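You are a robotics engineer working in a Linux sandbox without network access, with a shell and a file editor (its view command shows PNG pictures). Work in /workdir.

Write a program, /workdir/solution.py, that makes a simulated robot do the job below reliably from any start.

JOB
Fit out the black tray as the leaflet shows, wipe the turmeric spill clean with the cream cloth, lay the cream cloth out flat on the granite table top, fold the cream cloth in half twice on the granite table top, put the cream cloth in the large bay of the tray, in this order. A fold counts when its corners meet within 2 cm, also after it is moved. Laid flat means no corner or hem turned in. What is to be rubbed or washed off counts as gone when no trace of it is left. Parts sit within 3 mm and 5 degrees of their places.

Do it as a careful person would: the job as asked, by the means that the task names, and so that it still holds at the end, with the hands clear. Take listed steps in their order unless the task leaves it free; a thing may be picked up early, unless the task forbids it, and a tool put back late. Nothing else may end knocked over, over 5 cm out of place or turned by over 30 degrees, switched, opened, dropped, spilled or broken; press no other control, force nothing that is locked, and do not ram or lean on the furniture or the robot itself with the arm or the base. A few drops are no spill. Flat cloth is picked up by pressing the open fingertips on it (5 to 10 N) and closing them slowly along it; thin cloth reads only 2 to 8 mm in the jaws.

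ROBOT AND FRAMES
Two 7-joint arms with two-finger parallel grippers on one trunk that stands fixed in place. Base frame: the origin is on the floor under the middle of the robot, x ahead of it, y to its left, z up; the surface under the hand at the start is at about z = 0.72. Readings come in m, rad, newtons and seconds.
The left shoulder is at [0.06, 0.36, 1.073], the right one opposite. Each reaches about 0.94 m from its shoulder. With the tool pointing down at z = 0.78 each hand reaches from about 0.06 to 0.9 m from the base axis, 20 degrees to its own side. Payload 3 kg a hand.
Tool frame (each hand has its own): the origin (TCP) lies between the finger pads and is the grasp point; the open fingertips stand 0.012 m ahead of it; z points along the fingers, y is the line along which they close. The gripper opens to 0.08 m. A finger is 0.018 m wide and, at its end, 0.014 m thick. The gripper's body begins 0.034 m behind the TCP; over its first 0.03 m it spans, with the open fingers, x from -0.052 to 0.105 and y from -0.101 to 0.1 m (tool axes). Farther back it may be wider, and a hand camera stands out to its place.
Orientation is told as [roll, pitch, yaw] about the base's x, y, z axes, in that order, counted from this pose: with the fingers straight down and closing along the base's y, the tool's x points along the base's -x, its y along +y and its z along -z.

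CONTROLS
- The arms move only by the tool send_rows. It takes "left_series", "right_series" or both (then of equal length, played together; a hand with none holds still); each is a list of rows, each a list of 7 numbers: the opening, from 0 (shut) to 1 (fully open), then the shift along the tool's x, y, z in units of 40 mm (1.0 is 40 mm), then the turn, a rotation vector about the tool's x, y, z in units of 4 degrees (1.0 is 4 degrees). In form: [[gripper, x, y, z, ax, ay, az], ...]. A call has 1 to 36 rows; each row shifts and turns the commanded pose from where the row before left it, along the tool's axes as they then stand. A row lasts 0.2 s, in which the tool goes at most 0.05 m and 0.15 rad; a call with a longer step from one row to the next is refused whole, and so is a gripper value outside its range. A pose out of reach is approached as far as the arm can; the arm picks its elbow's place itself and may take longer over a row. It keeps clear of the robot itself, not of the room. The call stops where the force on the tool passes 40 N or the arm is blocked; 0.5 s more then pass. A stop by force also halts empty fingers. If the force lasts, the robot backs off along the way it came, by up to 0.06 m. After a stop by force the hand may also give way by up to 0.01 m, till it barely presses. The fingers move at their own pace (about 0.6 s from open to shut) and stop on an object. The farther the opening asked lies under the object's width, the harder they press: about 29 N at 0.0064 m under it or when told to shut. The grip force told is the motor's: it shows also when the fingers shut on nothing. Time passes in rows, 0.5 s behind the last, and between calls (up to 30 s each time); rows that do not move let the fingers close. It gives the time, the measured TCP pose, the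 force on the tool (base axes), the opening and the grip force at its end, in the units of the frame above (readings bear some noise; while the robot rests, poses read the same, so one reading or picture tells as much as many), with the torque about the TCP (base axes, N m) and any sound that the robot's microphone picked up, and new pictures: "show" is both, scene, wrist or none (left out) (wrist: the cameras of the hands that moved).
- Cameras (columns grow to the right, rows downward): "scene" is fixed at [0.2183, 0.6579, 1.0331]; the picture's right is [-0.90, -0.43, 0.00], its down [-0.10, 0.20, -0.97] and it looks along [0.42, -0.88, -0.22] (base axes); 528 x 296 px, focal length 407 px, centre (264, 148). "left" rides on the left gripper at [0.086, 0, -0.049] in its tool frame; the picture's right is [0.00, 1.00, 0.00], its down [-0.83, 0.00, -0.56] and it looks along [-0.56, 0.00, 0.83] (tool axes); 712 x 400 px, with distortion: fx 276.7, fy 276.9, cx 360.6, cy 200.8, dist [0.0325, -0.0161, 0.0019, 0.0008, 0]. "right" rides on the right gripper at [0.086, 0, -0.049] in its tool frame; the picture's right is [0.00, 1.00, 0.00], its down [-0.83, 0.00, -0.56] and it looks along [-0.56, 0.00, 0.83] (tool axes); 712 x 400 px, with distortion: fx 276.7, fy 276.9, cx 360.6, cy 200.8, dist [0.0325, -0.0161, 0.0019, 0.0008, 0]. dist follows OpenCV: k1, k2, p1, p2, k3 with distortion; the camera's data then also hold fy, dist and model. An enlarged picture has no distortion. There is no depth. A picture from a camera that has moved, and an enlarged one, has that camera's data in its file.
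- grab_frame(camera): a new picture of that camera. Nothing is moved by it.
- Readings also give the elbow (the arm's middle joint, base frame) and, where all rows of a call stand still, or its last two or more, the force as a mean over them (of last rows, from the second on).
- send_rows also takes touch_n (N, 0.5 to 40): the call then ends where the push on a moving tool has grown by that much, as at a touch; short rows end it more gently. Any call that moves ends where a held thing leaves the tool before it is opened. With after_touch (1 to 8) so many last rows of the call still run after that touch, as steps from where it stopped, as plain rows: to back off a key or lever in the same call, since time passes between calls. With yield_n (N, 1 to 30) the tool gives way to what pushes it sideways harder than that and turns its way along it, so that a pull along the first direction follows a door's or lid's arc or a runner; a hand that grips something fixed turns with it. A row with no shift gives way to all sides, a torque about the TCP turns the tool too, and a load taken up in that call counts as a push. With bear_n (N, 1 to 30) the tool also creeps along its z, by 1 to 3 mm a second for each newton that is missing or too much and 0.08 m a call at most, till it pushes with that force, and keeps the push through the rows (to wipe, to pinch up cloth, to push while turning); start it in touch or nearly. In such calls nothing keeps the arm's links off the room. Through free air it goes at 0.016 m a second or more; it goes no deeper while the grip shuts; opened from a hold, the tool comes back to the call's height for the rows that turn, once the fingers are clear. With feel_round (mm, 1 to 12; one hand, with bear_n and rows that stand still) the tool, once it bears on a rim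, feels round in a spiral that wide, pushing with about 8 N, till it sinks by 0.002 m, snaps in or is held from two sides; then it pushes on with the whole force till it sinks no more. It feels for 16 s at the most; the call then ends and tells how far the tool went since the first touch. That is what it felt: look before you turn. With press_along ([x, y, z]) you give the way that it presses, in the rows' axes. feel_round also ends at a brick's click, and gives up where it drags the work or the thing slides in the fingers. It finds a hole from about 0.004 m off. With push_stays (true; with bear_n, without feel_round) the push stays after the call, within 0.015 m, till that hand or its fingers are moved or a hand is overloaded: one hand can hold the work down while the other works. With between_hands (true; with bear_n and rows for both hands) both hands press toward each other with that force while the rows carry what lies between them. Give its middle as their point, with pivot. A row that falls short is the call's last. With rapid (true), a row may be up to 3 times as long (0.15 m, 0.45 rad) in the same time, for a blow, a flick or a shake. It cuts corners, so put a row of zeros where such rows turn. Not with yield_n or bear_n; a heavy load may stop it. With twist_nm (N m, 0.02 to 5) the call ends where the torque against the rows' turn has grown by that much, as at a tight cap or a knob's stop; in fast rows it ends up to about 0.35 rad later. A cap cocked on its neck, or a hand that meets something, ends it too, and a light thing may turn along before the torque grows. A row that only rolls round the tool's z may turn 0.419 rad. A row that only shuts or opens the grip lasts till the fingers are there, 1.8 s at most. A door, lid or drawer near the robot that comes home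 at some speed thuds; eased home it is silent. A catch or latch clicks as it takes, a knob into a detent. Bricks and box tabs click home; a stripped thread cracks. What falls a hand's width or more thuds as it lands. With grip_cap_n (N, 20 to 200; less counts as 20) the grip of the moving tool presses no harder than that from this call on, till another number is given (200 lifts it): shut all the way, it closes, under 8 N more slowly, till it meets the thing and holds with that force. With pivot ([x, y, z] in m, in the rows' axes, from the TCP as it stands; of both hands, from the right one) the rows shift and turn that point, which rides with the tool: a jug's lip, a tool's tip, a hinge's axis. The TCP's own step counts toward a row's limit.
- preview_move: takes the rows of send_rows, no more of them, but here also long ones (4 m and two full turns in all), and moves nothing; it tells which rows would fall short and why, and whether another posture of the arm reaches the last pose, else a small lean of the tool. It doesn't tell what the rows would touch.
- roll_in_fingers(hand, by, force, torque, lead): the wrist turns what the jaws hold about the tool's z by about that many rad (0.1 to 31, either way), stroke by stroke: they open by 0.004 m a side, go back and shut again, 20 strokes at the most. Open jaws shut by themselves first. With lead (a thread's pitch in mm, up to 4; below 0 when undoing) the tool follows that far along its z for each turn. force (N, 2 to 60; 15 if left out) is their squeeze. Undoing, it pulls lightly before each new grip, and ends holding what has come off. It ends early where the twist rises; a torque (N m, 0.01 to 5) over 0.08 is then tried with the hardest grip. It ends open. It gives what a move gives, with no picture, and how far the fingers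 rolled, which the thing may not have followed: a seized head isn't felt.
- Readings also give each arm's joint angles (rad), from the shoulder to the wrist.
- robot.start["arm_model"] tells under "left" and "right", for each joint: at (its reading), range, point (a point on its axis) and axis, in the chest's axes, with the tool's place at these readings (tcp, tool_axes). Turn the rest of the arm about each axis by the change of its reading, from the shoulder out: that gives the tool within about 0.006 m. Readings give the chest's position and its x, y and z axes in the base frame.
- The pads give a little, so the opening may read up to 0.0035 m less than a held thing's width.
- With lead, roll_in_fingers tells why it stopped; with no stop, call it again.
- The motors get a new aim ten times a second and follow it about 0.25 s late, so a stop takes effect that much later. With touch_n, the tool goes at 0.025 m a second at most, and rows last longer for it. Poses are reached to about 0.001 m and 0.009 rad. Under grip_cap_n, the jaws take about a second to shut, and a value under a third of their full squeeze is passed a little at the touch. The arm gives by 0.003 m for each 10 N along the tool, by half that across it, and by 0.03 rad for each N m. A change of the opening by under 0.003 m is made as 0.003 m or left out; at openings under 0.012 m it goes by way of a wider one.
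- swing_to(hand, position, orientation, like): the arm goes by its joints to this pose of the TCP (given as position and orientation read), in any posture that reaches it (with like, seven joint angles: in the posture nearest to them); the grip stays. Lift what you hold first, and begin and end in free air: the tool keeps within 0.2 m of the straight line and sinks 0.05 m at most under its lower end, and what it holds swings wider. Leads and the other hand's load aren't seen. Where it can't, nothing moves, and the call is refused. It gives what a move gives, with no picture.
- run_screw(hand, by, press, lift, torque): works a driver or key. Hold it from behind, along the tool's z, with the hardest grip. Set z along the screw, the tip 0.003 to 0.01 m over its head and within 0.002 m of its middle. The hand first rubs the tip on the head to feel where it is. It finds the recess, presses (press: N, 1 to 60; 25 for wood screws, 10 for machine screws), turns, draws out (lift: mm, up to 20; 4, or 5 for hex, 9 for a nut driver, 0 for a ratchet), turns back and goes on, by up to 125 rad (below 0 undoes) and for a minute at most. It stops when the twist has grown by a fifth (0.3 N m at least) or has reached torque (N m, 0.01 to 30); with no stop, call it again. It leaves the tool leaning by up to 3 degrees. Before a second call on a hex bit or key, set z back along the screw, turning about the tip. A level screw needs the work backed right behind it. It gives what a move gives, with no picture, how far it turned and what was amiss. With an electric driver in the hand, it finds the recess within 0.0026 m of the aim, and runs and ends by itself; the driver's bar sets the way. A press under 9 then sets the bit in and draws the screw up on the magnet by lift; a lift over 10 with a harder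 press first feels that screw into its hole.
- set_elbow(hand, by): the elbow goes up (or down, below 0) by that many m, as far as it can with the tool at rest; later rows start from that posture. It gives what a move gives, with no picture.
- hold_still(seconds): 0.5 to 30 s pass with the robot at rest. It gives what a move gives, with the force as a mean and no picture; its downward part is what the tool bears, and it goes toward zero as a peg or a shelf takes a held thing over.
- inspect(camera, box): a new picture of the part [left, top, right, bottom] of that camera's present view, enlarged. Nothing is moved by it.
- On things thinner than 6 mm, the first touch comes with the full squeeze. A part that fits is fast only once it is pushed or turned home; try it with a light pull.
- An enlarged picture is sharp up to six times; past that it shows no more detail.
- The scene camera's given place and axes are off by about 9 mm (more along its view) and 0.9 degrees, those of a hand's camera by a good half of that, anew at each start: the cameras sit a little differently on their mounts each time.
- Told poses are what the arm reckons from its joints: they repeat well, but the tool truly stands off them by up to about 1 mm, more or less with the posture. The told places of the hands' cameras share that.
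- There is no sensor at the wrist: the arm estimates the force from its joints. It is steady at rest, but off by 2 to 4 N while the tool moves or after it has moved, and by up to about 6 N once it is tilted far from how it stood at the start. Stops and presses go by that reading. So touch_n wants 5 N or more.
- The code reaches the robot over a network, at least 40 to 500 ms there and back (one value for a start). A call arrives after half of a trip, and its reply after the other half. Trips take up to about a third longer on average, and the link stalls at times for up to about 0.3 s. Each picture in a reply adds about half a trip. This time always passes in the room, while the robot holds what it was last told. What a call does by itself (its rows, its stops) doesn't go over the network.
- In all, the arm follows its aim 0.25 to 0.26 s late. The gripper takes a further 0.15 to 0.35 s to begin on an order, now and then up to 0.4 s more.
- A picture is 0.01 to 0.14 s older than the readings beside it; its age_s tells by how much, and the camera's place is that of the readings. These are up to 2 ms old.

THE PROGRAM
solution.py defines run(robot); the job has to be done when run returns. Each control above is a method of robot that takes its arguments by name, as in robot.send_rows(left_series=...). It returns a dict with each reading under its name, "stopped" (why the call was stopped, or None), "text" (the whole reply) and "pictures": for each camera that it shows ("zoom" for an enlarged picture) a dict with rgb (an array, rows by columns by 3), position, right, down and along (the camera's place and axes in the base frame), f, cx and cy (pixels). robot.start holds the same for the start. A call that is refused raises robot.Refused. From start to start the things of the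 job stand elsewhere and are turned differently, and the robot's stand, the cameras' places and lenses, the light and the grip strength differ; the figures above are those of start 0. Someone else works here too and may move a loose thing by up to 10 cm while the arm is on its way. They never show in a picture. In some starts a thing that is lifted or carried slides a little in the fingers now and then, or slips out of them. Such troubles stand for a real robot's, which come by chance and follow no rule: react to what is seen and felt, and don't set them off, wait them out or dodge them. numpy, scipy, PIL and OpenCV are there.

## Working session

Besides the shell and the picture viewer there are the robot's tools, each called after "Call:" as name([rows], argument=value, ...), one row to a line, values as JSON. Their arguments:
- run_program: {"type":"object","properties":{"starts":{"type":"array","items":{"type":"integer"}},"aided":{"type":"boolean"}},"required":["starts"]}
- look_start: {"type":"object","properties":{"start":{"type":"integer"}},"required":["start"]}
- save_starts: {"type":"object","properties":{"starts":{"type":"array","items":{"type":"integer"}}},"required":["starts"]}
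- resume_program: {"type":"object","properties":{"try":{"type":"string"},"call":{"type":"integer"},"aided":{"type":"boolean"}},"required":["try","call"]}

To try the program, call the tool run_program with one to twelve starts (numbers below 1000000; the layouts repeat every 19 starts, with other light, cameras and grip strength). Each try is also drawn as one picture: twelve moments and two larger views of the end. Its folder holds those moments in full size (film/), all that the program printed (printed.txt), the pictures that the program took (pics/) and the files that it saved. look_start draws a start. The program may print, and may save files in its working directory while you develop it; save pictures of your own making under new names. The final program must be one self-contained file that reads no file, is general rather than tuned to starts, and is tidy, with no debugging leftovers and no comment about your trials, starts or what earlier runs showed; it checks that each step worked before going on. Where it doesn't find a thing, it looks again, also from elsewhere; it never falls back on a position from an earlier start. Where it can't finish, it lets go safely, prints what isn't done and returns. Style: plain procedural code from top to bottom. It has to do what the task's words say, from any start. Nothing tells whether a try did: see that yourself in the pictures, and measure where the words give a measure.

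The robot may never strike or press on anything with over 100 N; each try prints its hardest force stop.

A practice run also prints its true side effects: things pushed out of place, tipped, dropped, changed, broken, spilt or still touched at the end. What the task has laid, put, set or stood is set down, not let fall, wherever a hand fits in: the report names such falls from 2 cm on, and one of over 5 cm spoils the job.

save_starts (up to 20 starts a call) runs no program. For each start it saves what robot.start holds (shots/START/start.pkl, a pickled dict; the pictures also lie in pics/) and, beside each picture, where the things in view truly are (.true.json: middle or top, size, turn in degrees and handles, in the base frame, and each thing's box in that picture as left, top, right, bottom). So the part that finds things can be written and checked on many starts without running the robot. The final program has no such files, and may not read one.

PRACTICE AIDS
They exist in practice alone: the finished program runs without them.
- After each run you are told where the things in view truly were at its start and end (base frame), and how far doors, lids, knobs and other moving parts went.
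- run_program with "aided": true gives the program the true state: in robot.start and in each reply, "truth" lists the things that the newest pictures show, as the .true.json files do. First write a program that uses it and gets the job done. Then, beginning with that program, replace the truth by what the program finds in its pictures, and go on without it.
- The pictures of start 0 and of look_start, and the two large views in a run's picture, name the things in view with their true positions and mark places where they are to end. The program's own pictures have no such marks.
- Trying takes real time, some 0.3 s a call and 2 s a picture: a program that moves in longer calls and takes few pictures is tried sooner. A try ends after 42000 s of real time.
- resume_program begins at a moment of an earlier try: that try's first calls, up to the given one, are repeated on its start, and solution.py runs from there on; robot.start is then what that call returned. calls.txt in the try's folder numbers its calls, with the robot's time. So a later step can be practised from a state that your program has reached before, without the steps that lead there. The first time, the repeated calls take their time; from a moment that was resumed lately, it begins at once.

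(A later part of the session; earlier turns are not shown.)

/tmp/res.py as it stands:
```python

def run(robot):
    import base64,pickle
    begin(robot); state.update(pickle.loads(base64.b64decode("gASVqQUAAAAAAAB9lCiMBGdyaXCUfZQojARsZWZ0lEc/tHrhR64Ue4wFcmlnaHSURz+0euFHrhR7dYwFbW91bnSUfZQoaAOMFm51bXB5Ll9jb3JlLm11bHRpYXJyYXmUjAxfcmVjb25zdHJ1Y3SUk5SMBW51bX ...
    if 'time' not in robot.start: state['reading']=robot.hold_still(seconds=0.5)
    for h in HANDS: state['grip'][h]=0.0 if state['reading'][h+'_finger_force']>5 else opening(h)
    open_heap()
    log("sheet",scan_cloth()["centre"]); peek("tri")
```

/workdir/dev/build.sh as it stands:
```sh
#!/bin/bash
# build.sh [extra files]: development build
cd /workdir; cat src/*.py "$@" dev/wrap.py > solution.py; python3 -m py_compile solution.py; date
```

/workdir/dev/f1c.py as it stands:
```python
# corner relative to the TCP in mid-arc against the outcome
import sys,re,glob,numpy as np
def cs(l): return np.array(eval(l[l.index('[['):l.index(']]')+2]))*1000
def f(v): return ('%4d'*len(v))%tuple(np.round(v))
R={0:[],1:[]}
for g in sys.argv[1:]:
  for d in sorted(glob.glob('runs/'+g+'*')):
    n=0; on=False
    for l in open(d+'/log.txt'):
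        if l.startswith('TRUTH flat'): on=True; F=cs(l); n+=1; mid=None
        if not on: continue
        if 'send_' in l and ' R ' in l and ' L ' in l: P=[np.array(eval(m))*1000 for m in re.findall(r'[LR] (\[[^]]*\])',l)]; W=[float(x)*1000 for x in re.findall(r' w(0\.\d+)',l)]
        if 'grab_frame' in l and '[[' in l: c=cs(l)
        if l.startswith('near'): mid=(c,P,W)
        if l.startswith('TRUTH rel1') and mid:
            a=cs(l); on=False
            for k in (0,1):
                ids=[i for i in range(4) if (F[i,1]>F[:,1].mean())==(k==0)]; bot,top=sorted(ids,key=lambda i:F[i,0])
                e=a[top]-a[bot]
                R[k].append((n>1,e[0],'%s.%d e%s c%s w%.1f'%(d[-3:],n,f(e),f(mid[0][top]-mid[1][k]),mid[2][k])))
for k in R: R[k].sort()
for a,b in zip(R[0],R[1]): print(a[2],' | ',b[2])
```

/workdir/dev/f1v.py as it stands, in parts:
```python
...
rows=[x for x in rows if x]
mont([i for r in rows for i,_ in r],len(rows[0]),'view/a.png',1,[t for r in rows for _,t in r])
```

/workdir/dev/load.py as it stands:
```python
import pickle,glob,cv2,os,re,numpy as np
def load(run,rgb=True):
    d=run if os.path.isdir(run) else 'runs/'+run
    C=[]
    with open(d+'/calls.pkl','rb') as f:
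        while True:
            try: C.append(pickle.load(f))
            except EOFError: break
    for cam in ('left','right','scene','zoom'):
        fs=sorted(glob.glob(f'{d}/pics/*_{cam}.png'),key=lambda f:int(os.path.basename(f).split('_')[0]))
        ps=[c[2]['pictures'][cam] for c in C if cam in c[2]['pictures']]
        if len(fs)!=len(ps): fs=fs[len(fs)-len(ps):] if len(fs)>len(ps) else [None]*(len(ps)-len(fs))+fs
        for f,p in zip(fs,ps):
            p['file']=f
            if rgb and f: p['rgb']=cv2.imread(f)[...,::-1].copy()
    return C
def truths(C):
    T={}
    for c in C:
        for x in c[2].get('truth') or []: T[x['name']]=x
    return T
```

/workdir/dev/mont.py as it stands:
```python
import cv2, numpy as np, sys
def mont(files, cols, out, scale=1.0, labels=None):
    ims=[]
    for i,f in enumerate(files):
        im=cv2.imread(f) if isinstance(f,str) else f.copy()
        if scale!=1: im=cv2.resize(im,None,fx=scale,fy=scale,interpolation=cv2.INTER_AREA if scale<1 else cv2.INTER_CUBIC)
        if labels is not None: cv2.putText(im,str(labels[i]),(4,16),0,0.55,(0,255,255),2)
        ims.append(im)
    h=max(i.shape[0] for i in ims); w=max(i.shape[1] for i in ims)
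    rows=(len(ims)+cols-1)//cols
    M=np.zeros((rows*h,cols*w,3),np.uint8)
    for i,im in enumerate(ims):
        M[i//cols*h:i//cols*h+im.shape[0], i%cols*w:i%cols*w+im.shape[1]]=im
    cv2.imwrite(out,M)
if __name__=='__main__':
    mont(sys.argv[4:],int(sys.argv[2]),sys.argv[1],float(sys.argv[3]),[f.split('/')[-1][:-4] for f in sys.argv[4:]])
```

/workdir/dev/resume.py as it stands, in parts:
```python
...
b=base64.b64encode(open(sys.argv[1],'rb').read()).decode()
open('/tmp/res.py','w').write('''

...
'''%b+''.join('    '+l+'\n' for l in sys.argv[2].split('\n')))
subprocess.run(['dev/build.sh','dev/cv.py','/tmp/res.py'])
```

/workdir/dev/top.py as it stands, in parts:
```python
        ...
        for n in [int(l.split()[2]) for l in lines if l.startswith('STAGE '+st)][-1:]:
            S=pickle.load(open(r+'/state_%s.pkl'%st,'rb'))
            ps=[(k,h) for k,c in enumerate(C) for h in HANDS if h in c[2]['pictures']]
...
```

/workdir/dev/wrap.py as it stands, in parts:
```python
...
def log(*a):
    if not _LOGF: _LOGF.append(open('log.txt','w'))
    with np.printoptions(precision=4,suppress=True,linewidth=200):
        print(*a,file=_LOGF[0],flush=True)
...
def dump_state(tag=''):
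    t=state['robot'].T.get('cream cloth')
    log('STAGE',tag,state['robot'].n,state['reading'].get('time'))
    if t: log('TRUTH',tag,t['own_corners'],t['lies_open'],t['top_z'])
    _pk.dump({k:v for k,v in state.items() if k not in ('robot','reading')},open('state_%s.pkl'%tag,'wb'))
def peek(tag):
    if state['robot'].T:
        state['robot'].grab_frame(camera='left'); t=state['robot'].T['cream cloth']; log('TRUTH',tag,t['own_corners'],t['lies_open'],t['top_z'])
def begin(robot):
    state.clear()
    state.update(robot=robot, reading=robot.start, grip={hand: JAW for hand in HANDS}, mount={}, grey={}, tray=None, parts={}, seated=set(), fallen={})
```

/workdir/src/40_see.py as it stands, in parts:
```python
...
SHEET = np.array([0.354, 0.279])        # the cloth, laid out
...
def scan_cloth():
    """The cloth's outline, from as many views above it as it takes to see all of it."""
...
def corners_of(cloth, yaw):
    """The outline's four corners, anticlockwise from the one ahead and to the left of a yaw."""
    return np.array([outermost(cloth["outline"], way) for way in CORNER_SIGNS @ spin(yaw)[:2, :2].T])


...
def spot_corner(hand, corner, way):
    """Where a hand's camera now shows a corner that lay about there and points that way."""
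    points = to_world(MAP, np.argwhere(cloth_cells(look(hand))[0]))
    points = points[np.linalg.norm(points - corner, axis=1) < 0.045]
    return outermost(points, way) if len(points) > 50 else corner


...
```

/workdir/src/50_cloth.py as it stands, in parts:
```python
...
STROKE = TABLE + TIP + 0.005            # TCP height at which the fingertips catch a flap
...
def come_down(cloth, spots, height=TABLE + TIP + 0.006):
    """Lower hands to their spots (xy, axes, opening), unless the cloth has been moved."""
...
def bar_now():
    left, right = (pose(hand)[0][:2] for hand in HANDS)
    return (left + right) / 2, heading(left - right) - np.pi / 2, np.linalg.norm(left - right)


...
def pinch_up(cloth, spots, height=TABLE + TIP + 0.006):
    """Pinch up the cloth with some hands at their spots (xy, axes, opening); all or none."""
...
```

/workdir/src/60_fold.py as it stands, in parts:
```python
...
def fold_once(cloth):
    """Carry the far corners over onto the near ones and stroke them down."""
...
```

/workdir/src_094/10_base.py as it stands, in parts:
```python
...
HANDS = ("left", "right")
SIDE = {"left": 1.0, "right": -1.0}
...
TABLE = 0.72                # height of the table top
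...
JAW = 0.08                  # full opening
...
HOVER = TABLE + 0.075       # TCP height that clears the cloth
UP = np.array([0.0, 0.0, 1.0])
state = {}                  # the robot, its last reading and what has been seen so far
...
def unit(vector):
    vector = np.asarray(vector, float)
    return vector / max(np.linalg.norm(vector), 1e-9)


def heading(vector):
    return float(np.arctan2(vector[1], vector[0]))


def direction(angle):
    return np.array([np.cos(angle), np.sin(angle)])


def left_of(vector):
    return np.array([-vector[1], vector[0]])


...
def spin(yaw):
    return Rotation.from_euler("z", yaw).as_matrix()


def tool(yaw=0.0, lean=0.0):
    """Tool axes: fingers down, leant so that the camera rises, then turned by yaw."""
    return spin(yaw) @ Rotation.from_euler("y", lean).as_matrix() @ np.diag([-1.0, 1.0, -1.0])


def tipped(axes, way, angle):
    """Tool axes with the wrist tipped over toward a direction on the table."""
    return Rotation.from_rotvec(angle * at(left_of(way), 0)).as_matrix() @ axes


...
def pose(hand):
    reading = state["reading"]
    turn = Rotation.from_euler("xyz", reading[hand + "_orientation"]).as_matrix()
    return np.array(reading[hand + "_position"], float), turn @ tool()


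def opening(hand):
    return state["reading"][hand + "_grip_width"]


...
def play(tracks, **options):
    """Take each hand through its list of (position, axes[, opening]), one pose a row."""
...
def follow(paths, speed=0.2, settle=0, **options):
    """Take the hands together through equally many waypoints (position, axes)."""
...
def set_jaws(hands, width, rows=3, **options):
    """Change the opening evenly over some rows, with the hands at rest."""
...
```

```bash
cd /workdir && cat > dev/res2.py <<'E'
# res2.py 'RUN:tag RUN:tag ...' CODEFILE : development build that starts from whichever dumped state matches the time
import sys,pickle,base64,subprocess,re
T={}
for item in sys.argv[1].split():
    r,tag=item.split(':'); d='runs/'+r.replace('_','_start')
    l=[x for x in open(d+'/log.txt') if x.startswith('STAGE '+tag+' ')][0].split()
    S=pickle.load(open(d+'/state_%s.pkl'%tag,'rb'))
    t=[x for x in open(d+'/log.txt') if x.startswith('TRUTH '+tag+' ')]
    if t:
        import numpy as np
        S['cloth']=np.array(eval(t[0][t[0].index('[['):t[0].index(']]')+2])).mean(0)[:2]
    T[float(l[3])]=(r,base64.b64encode(pickle.dumps(S)).decode()); print(d[5:],'call',l[2],'t',l[3])
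open('/tmp/res.py','w').write('''

def run(robot):
    import base64,pickle
    begin(robot); state['reading']=robot.hold_still(seconds=0.5)
    T=%r
    k=min(T,key=lambda t:abs(state['reading']['time']-1.0-t)); log('FROM',T[k][0],k,state['reading']['time']); NAME=T[k][0]
    state.update(pickle.loads(base64.b64decode(T[k][1])))
    for h in HANDS: state['grip'][h]=0.0 if state['reading'][h+'_finger_force']>5 else opening(h)
'''%T+''.join('    '+l for l in open(sys.argv[2])))
subprocess.run(['dev/build.sh','dev/cv.py','/tmp/res.py'])
E
cat > /tmp/c1.py <<'E'
cloth=scan_cloth(); dump_state('flat')
far_left, left, right, far_right = corners_of(cloth, 0)
across=unit(far_left-far_right)
spots={hand: (corner - SIDE[hand] * 0.02 * across + 0.017 * left_of(across), tool(heading(-SIDE[hand] * across)), 0.04) for hand, corner in zip(HANDS, (far_left, far_right))}
come_down(cloth,spots); peek('down')
play({hand: [pose(hand)] * 6 for hand in spots}, bear_n=8, grip_cap_n=200); peek('pressed')
for w in (0.032,0.024,0.016,0.0):
    set_jaws(spots, w, rows=2 if w else 4, bear_n=8); peek('w%g'%w)
follow({hand: [(pose(hand)[0] + 0.015 * UP, pose(hand)[1])] for hand in spots}, speed=0.06); peek('lift')
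E
python3 dev/res2.py '099_492:flat 099_493:flat 099_497:flat 093_470:flat 093_471:flat' /tmp/c1.py
```

```text
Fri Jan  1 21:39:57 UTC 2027
099_start492 call 144 t 290.3
099_start493 call 190 t 363.3
099_start497 call 150 t 302.1
093_start470 call 157 t 305.4
093_start471 call 192 t 385.8
```

Call:
resume_program(try="099_start492", call=144, aided=true)

```text
start 492: the program ran to its end; ended at 318 s after 19 calls; force stops 0; side effects: wd cloth is still touched; picture: runs/100_start492/film.png
truly, at the start (base frame, m): yellow rack middle [0.64, -0.149, 0.734], turned -113.0 degrees; white soap tub middle [0.628, 0.026, 0.742], turned -90.0 degrees; green scourer middle [0.712, 0.002, 0.73], turned 104.0 degrees; cream cloth middle [0.606, 0.27, 0.725], its own corners [[0.609, 0.304, 0.725], [0.431, 0.162, 0.724], [0.531, 0.287, 0.722], [0.786, 0.375, 0.721]], 56% lying open; turmeric spill middle [0.59, -0.05, 0.72], turned -90.0 degrees; granite table top top [0.65, -0.05, 0.72], turned -90.0 degrees; large bay of the tray top [0.602, -0.385, 0.724], turned -90.0 degrees; black tray middle [0.645, -0.385, 0.733], turned -90.0 degrees; leaflet middle [0.895, -0.011, 0.853], turned -90.0 degrees
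truly, at the end (base frame, m): cream cloth middle [0.554, 0.101, 0.724], its own corners [[0.657, 0.282, 0.762], [0.419, 0.276, 0.722], [0.424, -0.08, 0.721], [0.667, -0.065, 0.731]], 95% lying open; granite table top top [0.65, -0.05, 0.72], turned -90.0 degrees; large bay of the tray top [0.602, -0.385, 0.724], turned -90.0 degrees; leaflet middle [0.895, -0.011, 0.853], turned -90.0 degrees; black tray middle [0.645, -0.385, 0.733], turned -90.0 degrees
```

Call:
resume_program(try="099_start497", call=150, aided=true)

```text
start 497: the program ran to its end; ended at 330 s after 19 calls; force stops 0; side effects: wd cloth is still touched; picture: runs/101_start497/film.png
truly, at the start (base frame, m): yellow rack middle [0.659, -0.189, 0.734], turned -89.0 degrees; white soap tub middle [0.586, -0.081, 0.742], turned 144.0 degrees; green scourer middle [0.732, -0.041, 0.73], turned -5.0 degrees; cream cloth middle [0.632, 0.263, 0.725], its own corners [[0.646, 0.295, 0.725], [0.431, 0.216, 0.724], [0.567, 0.303, 0.722], [0.837, 0.307, 0.721]], 57% lying open; turmeric spill middle [0.64, -0.05, 0.72], turned -90.0 degrees; granite table top top [0.7, -0.05, 0.72], turned -90.0 degrees; large bay of the tray top [0.652, -0.385, 0.724], turned -90.0 degrees; black tray middle [0.695, -0.385, 0.733], turned -90.0 degrees
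truly, at the end (base frame, m): yellow rack middle [0.81, -0.348, 0.738], turned -90.0 degrees; green scourer middle [0.812, -0.348, 0.762], turned 90.0 degrees; cream cloth middle [0.602, 0.104, 0.724], its own corners [[0.709, 0.28, 0.76], [0.466, 0.28, 0.721], [0.472, -0.076, 0.721], [0.717, -0.06, 0.731]], 94% lying open; granite table top top [0.7, -0.05, 0.72], turned -90.0 degrees; large bay of the tray top [0.652, -0.385, 0.724], turned -90.0 degrees; leaflet middle [0.995, -0.023, 0.853], turned -86.0 degrees; black tray middle [0.695, -0.385, 0.733], turned -90.0 degrees
```

Call:
resume_program(try="093_start471", call=192, aided=true)

```text
start 471: the program ran to its end; ended at 412 s after 19 calls; force stops 0; side effects: wd cloth is still touched; picture: runs/102_start471/film.png
truly, at the start (base frame, m): yellow rack middle [0.791, -0.035, 0.734], turned 85.0 degrees; white soap tub middle [0.738, 0.125, 0.742], turned -113.0 degrees; green scourer middle [0.633, -0.111, 0.73], turned 153.0 degrees; cream cloth middle [0.634, 0.313, 0.725], its own corners [[0.633, 0.348, 0.725], [0.47, 0.189, 0.724], [0.558, 0.323, 0.722], [0.803, 0.436, 0.721]], 57% lying open; turmeric spill middle [0.59, -0.05, 0.72], turned -90.0 degrees; granite table top top [0.65, -0.05, 0.72], turned -90.0 degrees; large bay of the tray top [0.602, -0.385, 0.724], turned -90.0 degrees; black tray middle [0.645, -0.385, 0.733], turned -90.0 degrees
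truly, at the end (base frame, m): cream cloth middle [0.6, 0.103, 0.723], its own corners [[0.719, 0.282, 0.744], [0.466, 0.279, 0.721], [0.472, -0.077, 0.721], [0.714, -0.065, 0.73]], 95% lying open; granite table top top [0.65, -0.05, 0.72], turned -90.0 degrees; large bay of the tray top [0.603, -0.385, 0.724], turned -90.0 degrees; leaflet middle [0.949, 0.029, 0.853], turned -87.0 degrees; black tray middle [0.645, -0.385, 0.733], turned -90.0 degrees
```

```bash
cd /workdir; cat > dev/pv.py <<'E'
# pv.py hand RUN... : all wrist pictures of a hand in resumed runs, cropped, one row a run
import sys,glob; sys.path.insert(0,'dev')
from load import *
from mont import mont
h=sys.argv[1]; first=int(sys.argv[2]); rows=[]
for g in sys.argv[3:]:
    r=glob.glob('runs/'+g.replace('_','_start'))[0]; C=load(r,rgb=False)
    ims=[cv2.imread(c[2]['pictures'][h]['file']) for c in C if c[0]=='grab_frame' and h in c[2]['pictures']][first:]
    rows.append([cv2.resize(im[90:370,220:500],(210,210),interpolation=cv2.INTER_AREA) for im in ims])
n=max(map(len,rows))
mont([i for r in rows for i in r+[np.zeros_like(r[0])]*(n-len(r))],n,'view/a.png')
E
python3 dev/pv.py left 3 100_492 101_497 102_471; for r in runs/10[012]_*; do grep TRUTH $r/log.txt | cut -c1-48 | tr '\n' ' '; echo; grep -m1 'grip_cap' $r/log.txt | cut -c45-130; done
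```

```text
TRUTH flat [[0.675, 0.282, 0.721], [0.399, 0.268 TRUTH down [[0.675, 0.282, 0.721], [0.399, 0.268 TRUTH pressed [[0.675, 0.282, 0.721], [0.399, 0. TRUTH w0.032 [[0.672, 0.279, 0.722], [0.403, 0.2 TRUTH w0.024 [[0.673, 0.279, 0.726], [0.406, 0.2 TRUTH w0.016 [[0.648, 0.269, 0.746], [0.409, 0.2 TRUTH w0 [[0.657, 0.282, 0.751], [0.419, 0.276,  TRUTH lift [[0.657, 0.282, 0.763], [0.419, 0.276 
 200} L [0.6577, 0.2579, 0.7339] [-0.001, -0.003, -1.539] F[-1.3, 1.1, 7.8] w0.0401 R 
TRUTH flat [[0.725, 0.281, 0.721], [0.447, 0.275 TRUTH down [[0.725, 0.28, 0.721], [0.447, 0.275, TRUTH pressed [[0.725, 0.28, 0.721], [0.447, 0.2 TRUTH w0.032 [[0.722, 0.28, 0.723], [0.451, 0.27 TRUTH w0.024 [[0.718, 0.278, 0.726], [0.455, 0.2 TRUTH w0.016 [[0.717, 0.278, 0.73], [0.458, 0.28 TRUTH w0 [[0.709, 0.28, 0.749], [0.466, 0.28, 0. TRUTH lift [[0.709, 0.28, 0.76], [0.466, 0.28, 0 
 200} L [0.7078, 0.259, 0.734] [-0.003, 0.001, -1.546] F[-0.5, 0.6, 7.6] w0.04 R [0.71
TRUTH flat [[0.724, 0.281, 0.721], [0.446, 0.271 TRUTH down [[0.724, 0.281, 0.721], [0.446, 0.271 TRUTH pressed [[0.725, 0.281, 0.721], [0.446, 0. TRUTH w0.032 [[0.723, 0.279, 0.725], [0.451, 0.2 TRUTH w0.024 [[0.719, 0.278, 0.727], [0.453, 0.2 TRUTH w0.016 [[0.722, 0.28, 0.739], [0.458, 0.27 TRUTH w0 [[0.721, 0.28, 0.735], [0.465, 0.278, 0 TRUTH lift [[0.719, 0.282, 0.744], [0.466, 0.279 
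 200} L [0.7068, 0.2614, 0.7338] [-0.007, -0.003, -1.548] F[-1.8, 1.5, 8.3] w0.0406 R 
```

View /workdir/view/a.png

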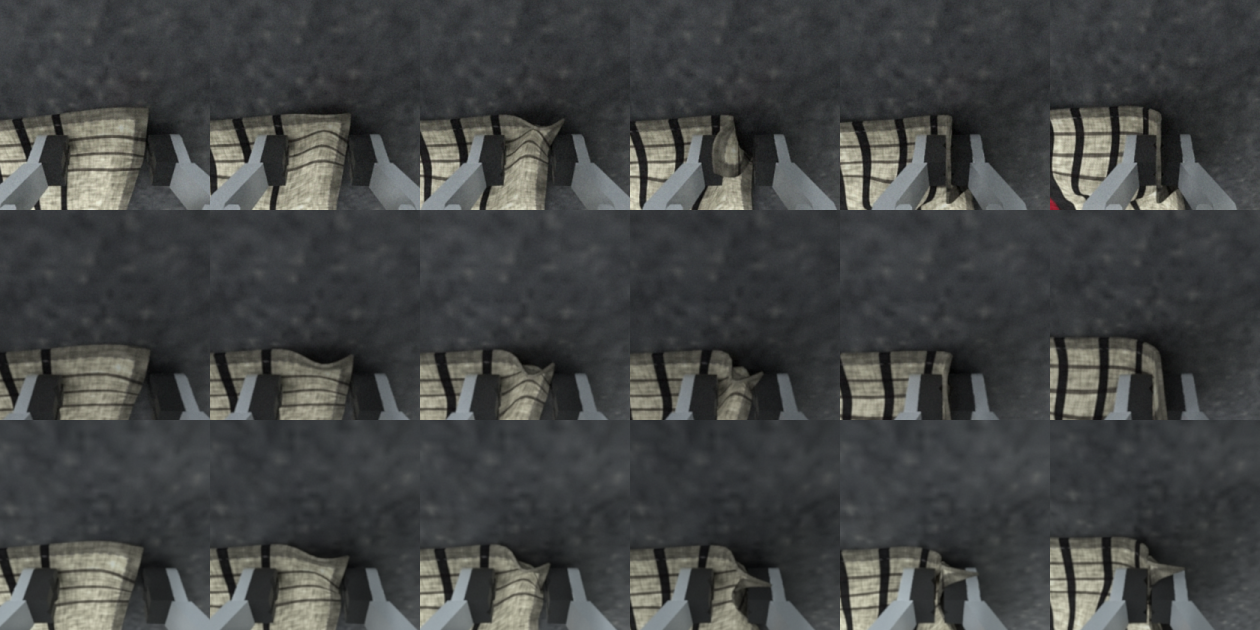

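```bash
cd /workdir && cat > dev/mkf1.py <<'E'
# mkf1.py inset ahead width [code] : resume build that does the first fold with these pinch values
import sys,subprocess
open('/tmp/c2.py','w').write('''global pinch_corners, bar
_p=pinch_corners; _b=bar; INSET=%s
def pinch_corners(c,l,r,i,a,w):
    ok=_p(c,l,r,INSET,%s,%s); peek('lift'); return ok
def bar(st,speed=0.2,**o):
    return _b([(m,z,w,s+0.04-2*INSET if abs(s-0.31)<1e-6 else s,l) for m,z,w,s,l in st],speed,**o)
cloth=scan_cloth(); dump_state('flat')
fold_once(cloth)
'''%tuple(sys.argv[1:4]))
subprocess.run(['python3','dev/res2.py','099_492:flat 099_493:flat 099_497:flat 093_470:flat 093_471:flat 099_494:flat 099_501:flat 099_502:flat','/tmp/c2.py'])
E
python3 dev/mkf1.py 0.011 -0.017 0.04
```

```text
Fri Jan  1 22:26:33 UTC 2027
099_start492 call 144 t 290.3
099_start493 call 190 t 363.3
099_start497 call 150 t 302.1
093_start470 call 157 t 305.4
093_start471 call 192 t 385.8
099_start494 call 137 t 326.2
099_start501 call 135 t 264.6
099_start502 call 135 t 277.4
```

Call:
resume_program(try="099_start492", call=144, aided=true)

```text
start 492: the program ran to its end; ended at 323 s after 21 calls; force stops 0; side effects: none; picture: runs/103_start492/film.png
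truly, at the start (base frame, m): yellow rack middle [0.64, -0.149, 0.734], turned -113.0 degrees; white soap tub middle [0.628, 0.026, 0.742], turned -90.0 degrees; green scourer middle [0.712, 0.002, 0.73], turned 104.0 degrees; cream cloth middle [0.606, 0.27, 0.725], its own corners [[0.609, 0.304, 0.725], [0.431, 0.162, 0.724], [0.531, 0.287, 0.722], [0.786, 0.375, 0.721]], 56% lying open; turmeric spill middle [0.59, -0.05, 0.72], turned -90.0 degrees; granite table top top [0.65, -0.05, 0.72], turned -90.0 degrees; large bay of the tray top [0.602, -0.385, 0.724], turned -90.0 degrees; black tray middle [0.645, -0.385, 0.733], turned -90.0 degrees; leaflet middle [0.895, -0.011, 0.853], turned -90.0 degrees
truly, at the end (base frame, m): yellow rack middle [0.761, -0.349, 0.738], turned -90.0 degrees; white soap tub middle [0.761, -0.449, 0.746], turned -75.0 degrees; green scourer middle [0.762, -0.349, 0.762], turned 90.0 degrees; cream cloth middle [0.453, 0.099, 0.724], its own corners [[0.347, 0.261, 0.722], [0.385, 0.276, 0.722], [0.41, -0.077, 0.721], [0.401, -0.074, 0.735]], 53% lying open; black tray middle [0.645, -0.385, 0.733], turned -90.0 degrees
```

Call:
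resume_program(try="099_start497", call=150, aided=true)

```text
start 497: the program ran to its end; ended at 338 s after 21 calls; force stops 0; side effects: none; picture: runs/104_start497/film.png
truly, at the start (base frame, m): yellow rack middle [0.659, -0.189, 0.734], turned -89.0 degrees; white soap tub middle [0.586, -0.081, 0.742], turned 144.0 degrees; green scourer middle [0.732, -0.041, 0.73], turned -5.0 degrees; cream cloth middle [0.632, 0.263, 0.725], its own corners [[0.646, 0.295, 0.725], [0.431, 0.216, 0.724], [0.567, 0.303, 0.722], [0.837, 0.307, 0.721]], 57% lying open; turmeric spill middle [0.64, -0.05, 0.72], turned -90.0 degrees; granite table top top [0.7, -0.05, 0.72], turned -90.0 degrees; large bay of the tray top [0.652, -0.385, 0.724], turned -90.0 degrees; black tray middle [0.695, -0.385, 0.733], turned -90.0 degrees
truly, at the end (base frame, m): white soap tub middle [0.811, -0.448, 0.746], turned 155.0 degrees; cream cloth middle [0.497, 0.109, 0.724], its own corners [[0.464, 0.279, 0.723], [0.381, 0.263, 0.721], [0.483, -0.078, 0.721], [0.481, -0.071, 0.73]], 52% lying open; black tray middle [0.695, -0.385, 0.733], turned -90.0 degrees
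```

Call:
resume_program(try="093_start471", call=192, aided=true)

```text
start 471: the program ran to its end; ended at 416 s after 21 calls; force stops 0; side effects: none; picture: runs/105_start471/film.png
truly, at the start (base frame, m): yellow rack middle [0.791, -0.035, 0.734], turned 85.0 degrees; white soap tub middle [0.738, 0.125, 0.742], turned -113.0 degrees; green scourer middle [0.633, -0.111, 0.73], turned 153.0 degrees; cream cloth middle [0.634, 0.313, 0.725], its own corners [[0.633, 0.348, 0.725], [0.47, 0.189, 0.724], [0.558, 0.323, 0.722], [0.803, 0.436, 0.721]], 57% lying open; turmeric spill middle [0.59, -0.05, 0.72], turned -90.0 degrees; granite table top top [0.65, -0.05, 0.72], turned -90.0 degrees; large bay of the tray top [0.602, -0.385, 0.724], turned -90.0 degrees; black tray middle [0.645, -0.385, 0.733], turned -90.0 degrees
truly, at the end (base frame, m): green scourer middle [0.761, -0.348, 0.762], turned 90.0 degrees; cream cloth middle [0.51, 0.092, 0.723], its own corners [[0.479, 0.282, 0.73], [0.482, 0.282, 0.722], [0.411, -0.068, 0.721], [0.44, -0.067, 0.728]], 53% lying open; granite table top top [0.65, -0.05, 0.72], turned -90.0 degrees; black tray middle [0.645, -0.385, 0.733], turned -90.0 degrees
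```

```bash
cd /workdir; python3 dev/f1r.py 1 103 104 105; python3 dev/f1c.py 103 104 105
```

```text
492 z0  1  0 bot  -1   2 e  63  -5  10 > -38 -15   0 | z0  0  1 bot  -1   0 e  54   3   4 >  -9   3  14 [0, 0] [2.2, 2.4] 
497 z0  0  0 bot  -6   2 e  83  -9   2 >  83  16   2 | z0  0  1 bot  -3  -2 e  13  13  23 >  -2   7   9 [3, 1] [1.9, 2.5] 
471 z0  0  0 bot   0   2 e  -2   0   9 >  -3   0   8 | z0  0  1 bot  -2  -2 e  31   8  10 >  29   1   7 [3, 1] [2.5, 2.5] 
471.1 e  -2   0   9 c   2  17 -11 w2.5  |  497.1 e  13  13  23 c  12   5 -23 w2.5
492.1 e  63  -5  10 c  -2   6  15 w2.2  |  471.1 e  31   8  10 c   2  -6 -13 w2.5
497.1 e  83  -9   2 c  -3   9  18 w1.9  |  492.1 e  54   3   4 c   2  -9 -13 w2.4
```

```bash
cd /workdir && python3 dev/mkf1.py 0.042 -0.017 0.04 | head -1
```

```text
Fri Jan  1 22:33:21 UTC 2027Exception ignored on flushing sys.stdout:
BrokenPipeError: [Errno 32] Broken pipe
```

Call:
resume_program(try="099_start492", call=144, aided=true)

```text
start 492: the program ran to its end; ended at 335 s after 23 calls; force stops 0; side effects: none; picture: runs/106_start492/film.png
truly, at the start (base frame, m): yellow rack middle [0.64, -0.149, 0.734], turned -113.0 degrees; white soap tub middle [0.628, 0.026, 0.742], turned -90.0 degrees; green scourer middle [0.712, 0.002, 0.73], turned 104.0 degrees; cream cloth middle [0.606, 0.27, 0.725], its own corners [[0.609, 0.304, 0.725], [0.431, 0.162, 0.724], [0.531, 0.287, 0.722], [0.786, 0.375, 0.721]], 56% lying open; turmeric spill middle [0.59, -0.05, 0.72], turned -90.0 degrees; granite table top top [0.65, -0.05, 0.72], turned -90.0 degrees; large bay of the tray top [0.602, -0.385, 0.724], turned -90.0 degrees; black tray middle [0.645, -0.385, 0.733], turned -90.0 degrees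; leaflet middle [0.895, -0.011, 0.853], turned -90.0 degrees
truly, at the end (base frame, m): yellow rack middle [0.761, -0.349, 0.738], turned -90.0 degrees; green scourer middle [0.762, -0.349, 0.762], turned 90.0 degrees; cream cloth middle [0.484, 0.097, 0.724], its own corners [[0.425, 0.276, 0.731], [0.42, 0.278, 0.722], [0.423, -0.077, 0.721], [0.423, -0.073, 0.73]], 50% lying open; black tray middle [0.645, -0.385, 0.733], turned -90.0 degrees
```

Call:
resume_program(try="099_start497", call=150, aided=true)

```text
start 497: the program ran to its end; ended at 334 s after 21 calls; force stops 0; side effects: none; picture: runs/107_start497/film.png
truly, at the start (base frame, m): yellow rack middle [0.659, -0.189, 0.734], turned -89.0 degrees; white soap tub middle [0.586, -0.081, 0.742], turned 144.0 degrees; green scourer middle [0.732, -0.041, 0.73], turned -5.0 degrees; cream cloth middle [0.632, 0.263, 0.725], its own corners [[0.646, 0.295, 0.725], [0.431, 0.216, 0.724], [0.567, 0.303, 0.722], [0.837, 0.307, 0.721]], 57% lying open; turmeric spill middle [0.64, -0.05, 0.72], turned -90.0 degrees; granite table top top [0.7, -0.05, 0.72], turned -90.0 degrees; large bay of the tray top [0.652, -0.385, 0.724], turned -90.0 degrees; black tray middle [0.695, -0.385, 0.733], turned -90.0 degrees
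truly, at the end (base frame, m): white soap tub middle [0.811, -0.448, 0.746], turned 155.0 degrees; cream cloth middle [0.471, 0.097, 0.723], its own corners [[0.425, 0.28, 0.723], [0.428, 0.279, 0.721], [0.384, -0.066, 0.721], [0.371, -0.055, 0.723]], 52% lying open; black tray middle [0.695, -0.385, 0.733], turned -90.0 degrees
```

Call:
resume_program(try="093_start471", call=192, aided=true)

```text
start 471: the program ran to its end; ended at 415 s after 22 calls; force stops 1, the hardest at 40 N; side effects: none; picture: runs/108_start471/film.png
truly, at the start (base frame, m): yellow rack middle [0.791, -0.035, 0.734], turned 85.0 degrees; white soap tub middle [0.738, 0.125, 0.742], turned -113.0 degrees; green scourer middle [0.633, -0.111, 0.73], turned 153.0 degrees; cream cloth middle [0.634, 0.313, 0.725], its own corners [[0.633, 0.348, 0.725], [0.47, 0.189, 0.724], [0.558, 0.323, 0.722], [0.803, 0.436, 0.721]], 57% lying open; turmeric spill middle [0.59, -0.05, 0.72], turned -90.0 degrees; granite table top top [0.65, -0.05, 0.72], turned -90.0 degrees; large bay of the tray top [0.602, -0.385, 0.724], turned -90.0 degrees; black tray middle [0.645, -0.385, 0.733], turned -90.0 degrees
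truly, at the end (base frame, m): green scourer middle [0.761, -0.348, 0.762], turned 90.0 degrees; cream cloth middle [0.523, 0.094, 0.723], its own corners [[0.464, 0.274, 0.73], [0.472, 0.277, 0.722], [0.444, -0.075, 0.721], [0.443, -0.065, 0.73]], 52% lying open; granite table top top [0.65, -0.05, 0.72], turned -90.0 degrees; black tray middle [0.645, -0.385, 0.733], turned -90.0 degrees
```

```bash
cd /workdir; python3 dev/f1r.py 1 106 107 108; python3 dev/f1c.py 106 107 108
```

```text
492 z0  1  0 bot   0   2 e  18  -3   0 >   5  -2   9 | z0  0  1 bot  -2   0 e   8   4  16 >   0   4   9 [0, -7] [2.4, 2.4] S
497 z0  0  0 bot  -3  -1 e  58   2   6 >  -3   1   2 | z0  0  1 bot  -5 -12 e  83   9   9 > -13  11   2 [0, 1] [2.5, 2.5] 
471 z0  0  0 bot   1   3 e  -3  -3  14 >  -8  -3   8 | z0  0  1 bot  -3  -4 e   2  11  14 >  -1  10   9 [3, -2] [2.5, 2.5] 
471.1 e  -3  -3  14 c   4  47 -11 w2.5  |  471.1 e   2  11  14 c  13 -30 -11 w2.5
492.1 e  18  -3   0 c -13  47 -25 w2.4  |  492.1 e   8   4  16 c  18 -28 -12 w2.4
497.1 e  58   2   6 c  13  43  -9 w2.5  |  497.1 e  83   9   9 c   9 -26   9 w2.5
```

```bash
cd /workdir && grep -n "i % 2\|% 2 " src_old/5*.py src_068/5*.py src_07*/5*.py src_08*/5*.py src_091/5*.py | cut -c1-170; for d in runs/093_* runs/094_* runs/099_*; do echo -n "${d: -3}: "; awk '/STAGE flat/{exit} /^sheet/{s=$0; sub(/.*\] /,"",s); printf "%s | ", s}' $d/log.txt | sed 's/slide/s/g; s/stroke/K/g; s/miss/M/g' | cut -c1-200; echo; done
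```

```text
src_068/50_cloth.py:249:                + 0.04 * (i % 2) + 0.002 * abs(turns[i]))
src_074/50_cloth.py:239:                + 0.04 * (i % 2) + 0.002 * abs(turns[i]))
src_076/50_cloth.py:240:                + 0.04 * (i % 2) + 0.002 * abs(turns[i]))
src_077/50_cloth.py:241:                + 0.04 * (i % 2) + 0.002 * abs(turns[i]))
src_082/50_cloth.py:240:                + 0.04 * (i % 2) + 0.002 * abs(turns[i]))
src_083/50_cloth.py:245:                + 0.04 * (i % 2) + 0.002 * abs(turns[i]))
src_091/50_cloth.py:245:                + 0.04 * (i % 2) + 0.002 * abs(turns[i]))
468: 0 | 1 | 1 | 0 | 0 | 

469: 0 | 1 | 1 | 0 | 0 | 

470: 0 | 1 | 1 | 0 | 0 | 

471: 0 | 1 | 1 | 0 | 0 | 0 | 0 | 

472: 0 | 1 | 1 | 0 | 0 | 

473: 0 | 1 | 1 | 0 | 0 | 

474: 0 | 1 | 1 | 0 | 0 | 

475: 0 | 1 | 1 | 0 | 0 | 0 | 0 | 0 | 0 | 

476: 0 | 1 | 1 | 0 | 0 | 

477: 0 | 1 | 1 | 0 | 0 | 0 | 

478: 0 | 1 | 1 | 0 | 0 | 

479: 0 | 1 | 1 | 0 | 0 | 0 | 0 | 

480: 3.0630528372500483 [np.float64(0.004), np.float64(0.168), np.float64(0.055), np.float64(0.074)] | K | K s | 0.0 [np.float64(0.007), np.float64(0.004), np.float64(0.006), np.float64(0.012)] | 1.5969762

481: 3.0106929596902186 [np.float64(0.003), np.float64(0.168), np.float64(0.056), np.float64(0.075)] | K | K s | 0.0 [np.float64(0.006), np.float64(0.003), np.float64(0.006), np.float64(0.01)] | 1.59697626

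482: 3.0892327760299634 [np.float64(0.005), np.float64(0.168), np.float64(0.06), np.float64(0.071)] | K | K s | 3.0630528372500483 [np.float64(0.011), np.float64(0.011), np.float64(0.032), np.float64(0.033

483: 0.05235987755982989 [np.float64(0.057), np.float64(0.074), np.float64(0.004), np.float64(0.167)] | K | K s | 3.0630528372500483 [np.float64(0.01), np.float64(0.008), np.float64(0.003), np.float64(0.00

484: 3.036872898470133 [np.float64(0.004), np.float64(0.167), np.float64(0.057), np.float64(0.072)] | K | K s | 3.115412714809878 [np.float64(0.012), np.float64(0.009), np.float64(0.011), np.float64(0.002)

485: 3.0630528372500483 [np.float64(0.004), np.float64(0.169), np.float64(0.057), np.float64(0.072)] | K | K s | 3.115412714809878 [np.float64(0.016), np.float64(0.01), np.float64(0.01), np.float64(0.003)]

486: 0.1308996938995747 [np.float64(0.051), np.float64(0.075), np.float64(0.004), np.float64(0.164)] | K | K s | 0.0 [np.float64(0.005), np.float64(0.004), np.float64(0.006), np.float64(0.008)] | 1.5969762

487: 0.34033920413889424 [np.float64(0.057), np.float64(0.074), np.float64(0.005), np.float64(0.168)] | K | K s | 0.026179938779914945 [np.float64(0.003), np.float64(0.005), np.float64(0.008), np.float64(0

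488: 3.036872898470133 [np.float64(0.004), np.float64(0.168), np.float64(0.057), np.float64(0.071)] | K | K s | 0.0 [np.float64(0.006), np.float64(0.004), np.float64(0.005), np.float64(0.01)] | 1.596976265

489: 1.4922565104551517 [np.float64(0.058), np.float64(0.077), np.float64(0.006), np.float64(0.166)] | K | K s | 0.0 [np.float64(0.006), np.float64(0.002), np.float64(0.006), np.float64(0.009)] | 1.5969762

490: 3.115412714809878 [np.float64(0.004), np.float64(0.168), np.float64(0.055), np.float64(0.073)] | K | K s | 0.0 [np.float64(0.006), np.float64(0.002), np.float64(0.005), np.float64(0.01)] | 1.596976265

491: 3.0630528372500483 [np.float64(0.004), np.float64(0.169), np.float64(0.057), np.float64(0.074)] | K | K s | 0.0 [np.float64(0.007), np.float64(0.015), np.float64(0.012), np.float64(0.01)] | s | s | 

492: 0.56 0 | 0.65 0 K | 0.65 0 K s | 0.94 1 | 0.95 1 s | 0.96 1 s | 

493: 0.56 0 | 0.65 0 K | 0.65 0 K s | 0.9 1 | 0.97 1 s | 0.97 1 s | 

494: 0.56 0 | 0.65 0 K | 0.65 0 K s | 0.96 1 | 0.97 1 | 

495: 0.57 0 | 0.65 0 K | 0.65 0 K s | 0.91 1 | 0.86 1 s | 0.95 2 | 0.87 2 s | 0.96 3 | 0.96 3 s | 0.94 3 s s | 0.84 4 | 0.84 4 s | 0.8 4 s s | 0.81 4 s s K | 0.8 4 s s K K | 0.81 4 s s K K s | 0.82 4 s s K

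496: 0.56 0 | 0.65 0 K | 0.66 0 K s | 0.98 1 | 0.98 1 | 

497: 0.56 0 | 0.66 0 K | 0.66 0 K s | 0.97 1 | 0.97 1 | 

498: 0.56 0 | 0.65 0 K | 0.65 0 K s | 0.93 1 | 0.88 1 s | 0.97 2 | 0.96 2 | 

499: 0.56 0 | 0.65 0 K | 0.65 0 K s | 0.94 1 | 0.95 1 s | 0.96 1 s | 

500: 0.56 0 | 0.65 0 K | 0.65 0 K s | 0.97 1 | 0.96 1 | 

501: 0.56 0 | 0.64 0 K | 0.65 0 K s | 0.96 1 | 0.96 1 | 

502: 0.56 0 | 0.65 0 K | 0.66 0 K s | 0.96 1 | 0.96 1 | 

503: 0.57 0 | 0.66 0 K | 0.66 0 K s | 0.97 1 | 0.96 1 | 
grep: src_old/5*.py: No such file or directory
```

```bash
cd /workdir && python3 - <<'E'
import re,glob,numpy as np
def cs(l): return np.array(eval(l[l.index('[['):l.index(']]')+2]))*1000
R=[]
for g in ('093','094','099'):
  for d in sorted(glob.glob('runs/'+g+'*')):
    F=None; hangs=0
    L=open(d+'/log.txt').read().split('\n')
    for i,l in enumerate(L):
        if l.startswith('WIDTH') and F is None and len(l.split())==3: w=l.split()[1:]
        if l.startswith('TRUTH flat'): F=cs(l); top=float(l.split()[-1])*1000-720
        if l.startswith('TRUTH rel1'):
            a=cs(l); ids=[[i for i in range(4) if (F[i,1]>F[:,1].mean())==(k==0)] for k in (0,1)]
            (bl,tl),(br,tr)=[sorted(x,key=lambda i:F[i,0]) for x in ids]
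            n=np.linalg.norm
            R.append(((a[tl]-a[bl])[0],'%s c%d top%3d far%4d near%4d left%4d right%4d z0%2d drapew %s'%(d[-3:],tl,top,n(F[tl]-F[tr]),n(F[bl]-F[br]),n(F[tl]-F[bl]),n(F[tr]-F[br]),F[tl,2]-721,w))); break
for e,s in sorted(R): print('%4d'%e,s)
E
cat dev/top.py
```

```text
 -22 497 c0 top 11 far 347 near 350 left 278 right 280 z0 0 drapew ['0.0025', '0.0025']
 -20 492 c0 top 12 far 349 near 348 left 276 right 281 z0 0 drapew ['0.0029', '0.0024']
 -18 470 c0 top  8 far 351 near 351 left 276 right 279 z0 0 drapew ['0.002', '0.0031']
 -10 475 c0 top  9 far 347 near 350 left 277 right 280 z0 0 drapew ['0.0025', '0.0031']
 -10 491 c0 top 13 far 352 near 347 left 277 right 280 z0 0 drapew ['0.0022', '0.0026']
  -8 477 c0 top 12 far 345 near 344 left 275 right 280 z0 0 drapew ['0.0026', '0.0023']
  -4 472 c0 top  9 far 350 near 347 left 274 right 278 z0 0 drapew ['0.0024', '0.0024']
  -3 478 c0 top 10 far 352 near 351 left 276 right 280 z0 0 drapew ['0.0024', '0.0024']
  -3 498 c0 top 10 far 344 near 351 left 275 right 279 z0 0 drapew ['0.0033', '0.0026']
  -2 479 c0 top 12 far 347 near 347 left 273 right 280 z0 0 drapew ['0.0027', '0.0025']
  -1 488 c0 top  9 far 349 near 348 left 274 right 279 z0 0 drapew ['0.0024', '0.0031']
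   0 468 c0 top  9 far 350 near 350 left 275 right 279 z0 0 drapew ['0.0026', '0.0026']
   0 480 c0 top 10 far 350 near 351 left 277 right 280 z0 0 drapew ['0.003', '0.0024']
   0 483 c0 top  7 far 351 near 354 left 276 right 279 z0 0 drapew ['0.0022', '0.0032']
   3 476 c0 top  9 far 348 near 350 left 275 right 279 z0 0 drapew ['0.0025', '0.0025']
   3 496 c0 top  9 far 350 near 353 left 275 right 279 z0 0 drapew ['0.0025', '0.0025']
   3 501 c0 top  9 far 350 near 351 left 274 right 279 z0 0 drapew ['0.0027', '0.0027']
   4 473 c0 top 12 far 348 near 349 left 278 right 281 z0 5 drapew ['0.0027', '0.0025']
   4 481 c0 top  8 far 350 near 351 left 276 right 279 z0 0 drapew ['0.003', '0.0025']
   4 486 c0 top  9 far 349 near 345 left 275 right 277 z0 0 drapew ['0.0024', '0.0024']
   5 487 c0 top  9 far 350 near 350 left 275 right 280 z0 0 drapew ['0.0029', '0.0029']
   5 503 c0 top  8 far 346 near 350 left 276 right 276 z0 0 drapew ['0.0019', '0.0025']
   6 474 c0 top  8 far 349 near 349 left 275 right 278 z0 0 drapew ['0.0026', '0.0026']
   6 490 c0 top 10 far 350 near 350 left 277 right 278 z0 0 drapew ['0.0025', '0.0025']
   7 500 c0 top  9 far 347 near 349 left 275 right 279 z0 0 drapew ['0.0026', '0.0026']
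   8 469 c0 top 12 far 346 near 349 left 278 right 281 z0 1 drapew ['0.0028', '0.0024']
   8 484 c0 top 12 far 347 near 346 left 274 right 279 z0 4 drapew ['0.0031', '0.0025']
   9 485 c0 top 13 far 345 near 345 left 274 right 281 z0 6 drapew ['0.0027', '0.0023']
   9 494 c0 top  9 far 353 near 354 left 275 right 281 z0 0 drapew ['0.0025', '0.0024']
  10 482 c0 top 11 far 349 near 351 left 277 right 281 z0 6 drapew ['0.0028', '0.0025']
  10 499 c0 top 14 far 351 near 345 left 273 right 280 z0 0 drapew ['0.0031', '0.0029']
  10 502 c0 top 12 far 347 near 347 left 274 right 279 z0 7 drapew ['0.003', '0.0025']
  13 489 c0 top  8 far 348 near 352 left 277 right 280 z0 4 drapew ['0.0026', '0.0024']
  82 493 c0 top 10 far 345 near 350 left 280 right 279 z0 0 drapew ['0.0027', '0.0025']
  84 471 c0 top 12 far 347 near 347 left 278 right 279 z0 0 drapew ['0.0025', '0.0025']
# top.py RUNGLOB STAGES [offset] [half] : top views of the cloth in the last (or offset) picture before each stage
import sys,glob,pickle; sys.path.insert(0,'dev')
from load import *
from mont import mont
for f in sorted(glob.glob('src/*.py')): exec(open(f).read())
def log(*a): pass
ims=[];L=[]; a=sys.argv
for r in sorted(glob.glob('runs/'+a[1]+'*')):
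    C=load(r,rgb=False); lines=open(r+'/log.txt').read().split('\n')
    for st in a[2].split(','):
        st,_,off=st.partition(':'); off=int(off or -1)
        for n in [int(l.split()[2]) for l in lines if l.startswith('STAGE '+st)][-1:]:
            S=pickle.load(open(r+'/state_%s.pkl'%st,'rb'))
            ps=[(k,h) for k,c in enumerate(C) for h in HANDS if h in c[2]['pictures']]
            k,h=ps[sum(k<=n for k,_ in ps)+off]; p=C[k][2]['pictures'][h]; p['rgb']=cv2.imread(p['file'])[...,::-1].copy()
            view=make_view(p,S['mount'][h],S['grey'][h]); half=float(a[3]) if len(a)>3 else 0.115
            rgb,_=top_view(view,make_grid(S['cloth'],half,half/(125 if half<0.15 else 185)),TABLE+0.006)
            ims.append(np.clip(rgb**0.8*105,0,255).astype(np.uint8)[::-1,::-1,::-1].copy()); L.append(r[-3:]+st[:5])
mont(ims,6 if half<0.15 else 4,'view/a.png',1,L)
```

```bash
cd /workdir && cat > dev/mkf1.py <<'E'
# mkf1.py 'inL,inR,ahead,width,tilt,stroke' : resume build that does the first fold with these pinch values
import sys,subprocess
open('/tmp/c2.py','w').write('''IL,IR,AH,W,TILT,ST=%s
cloth=scan_cloth(); dump_state('flat')
far_left, left, right, far_right = corners_of(cloth, 0)
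across = unit(far_left - far_right)
ok=pinch_up(cloth, {hand: (corner - SIDE[hand] * inset * across + AH * left_of(across), tipped(tool(heading(-SIDE[hand] * across)),np.array([1,0]),TILT), W) for hand, corner,inset in zip(HANDS, (far_left, far_right),(IL,IR))})
peek('lift')
span = SHEET[0] - 0.004-IL-IR
rising = ((0.1, 0.053, 0), (0.3, 0.09, -0.05), (0.62, 0.097, -0.12))
falling = ((0.52, 0.071, -0.24), (1, 0.032, -0.3))
for arc in (rising, falling):
    if arc is falling:
        left, right = spot_corner("left", left, (-1, 1)), spot_corner("right", right, (-1, -1))
        log("near", left, right)
    start, start_way, _ = bar_now()
    hem, way = (left + right) / 2, heading(left - right) - np.pi / 2
    end, end_way = hem + spin(way)[:2, :2] @ (0.001+AH+W/2, -0.002-(IL-IR)/2), way - 0.013
    bar([(start + share * (end - start), TABLE + height, start_way + share * (end_way - start_way), span, lean) for share, height, lean in arc], speed=0.12, settle=1)
set_jaws(HANDS, JAW, rows=1)
bar([(end - 0.01 * direction(way), HOVER, way, span, -0.15)], speed=0.1)
peek("rel1")
state["grip"].update(left=0.0, right=0.0)
stroke = ([(ST, HOVER)] + [(ST, STROKE)] * 3 + [(-0.012, STROKE), (-0.02, STROKE + 0.01), (-0.02, HOVER)])
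bar([(hem + inside * direction(way), z, way, SHEET[0] - 0.03, 0) for inside, z in stroke], speed=0.08)
peek("s"); dump_state("fold1")
'''%sys.argv[1])
subprocess.run(['python3','dev/res2.py','099_492:flat 099_493:flat 099_497:flat 093_470:flat 093_471:flat 099_494:flat 099_501:flat 099_502:flat','/tmp/c2.py'],stdout=subprocess.DEVNULL)
E
python3 dev/mkf1.py 0.02,0.02,0.025,0.056,0,0.11
```

```text
(no output)
```

Call:
resume_program(try="099_start492", call=144, aided=true)

```text
start 492: the program ran to its end; ended at 333 s after 21 calls; force stops 0; side effects: none; picture: runs/109_start492/film.png
truly, at the start (base frame, m): yellow rack middle [0.64, -0.149, 0.734], turned -113.0 degrees; white soap tub middle [0.628, 0.026, 0.742], turned -90.0 degrees; green scourer middle [0.712, 0.002, 0.73], turned 104.0 degrees; cream cloth middle [0.606, 0.27, 0.725], its own corners [[0.609, 0.304, 0.725], [0.431, 0.162, 0.724], [0.531, 0.287, 0.722], [0.786, 0.375, 0.721]], 56% lying open; turmeric spill middle [0.59, -0.05, 0.72], turned -90.0 degrees; granite table top top [0.65, -0.05, 0.72], turned -90.0 degrees; large bay of the tray top [0.602, -0.385, 0.724], turned -90.0 degrees; black tray middle [0.645, -0.385, 0.733], turned -90.0 degrees; leaflet middle [0.895, -0.011, 0.853], turned -90.0 degrees
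truly, at the end (base frame, m): yellow rack middle [0.761, -0.349, 0.738], turned -90.0 degrees; green scourer middle [0.762, -0.349, 0.762], turned 90.0 degrees; cream cloth middle [0.443, 0.086, 0.723], its own corners [[0.364, 0.256, 0.724], [0.388, 0.268, 0.722], [0.378, -0.084, 0.721], [0.377, -0.068, 0.722]], 52% lying open; black tray middle [0.645, -0.385, 0.733], turned -90.0 degrees
```

Call:
resume_program(try="099_start497", call=150, aided=true)

```text
start 497: the program ran to its end; ended at 336 s after 19 calls; force stops 0; side effects: none; picture: runs/110_start497/film.png
truly, at the start (base frame, m): yellow rack middle [0.659, -0.189, 0.734], turned -89.0 degrees; white soap tub middle [0.586, -0.081, 0.742], turned 144.0 degrees; green scourer middle [0.732, -0.041, 0.73], turned -5.0 degrees; cream cloth middle [0.632, 0.263, 0.725], its own corners [[0.646, 0.295, 0.725], [0.431, 0.216, 0.724], [0.567, 0.303, 0.722], [0.837, 0.307, 0.721]], 57% lying open; turmeric spill middle [0.64, -0.05, 0.72], turned -90.0 degrees; granite table top top [0.7, -0.05, 0.72], turned -90.0 degrees; large bay of the tray top [0.652, -0.385, 0.724], turned -90.0 degrees; black tray middle [0.695, -0.385, 0.733], turned -90.0 degrees
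truly, at the end (base frame, m): white soap tub middle [0.811, -0.448, 0.746], turned 155.0 degrees; cream cloth middle [0.518, 0.1, 0.723], its own corners [[0.464, 0.278, 0.723], [0.467, 0.285, 0.723], [0.435, -0.067, 0.721], [0.447, -0.062, 0.74]], 53% lying open; black tray middle [0.695, -0.385, 0.733], turned -90.0 degrees
```

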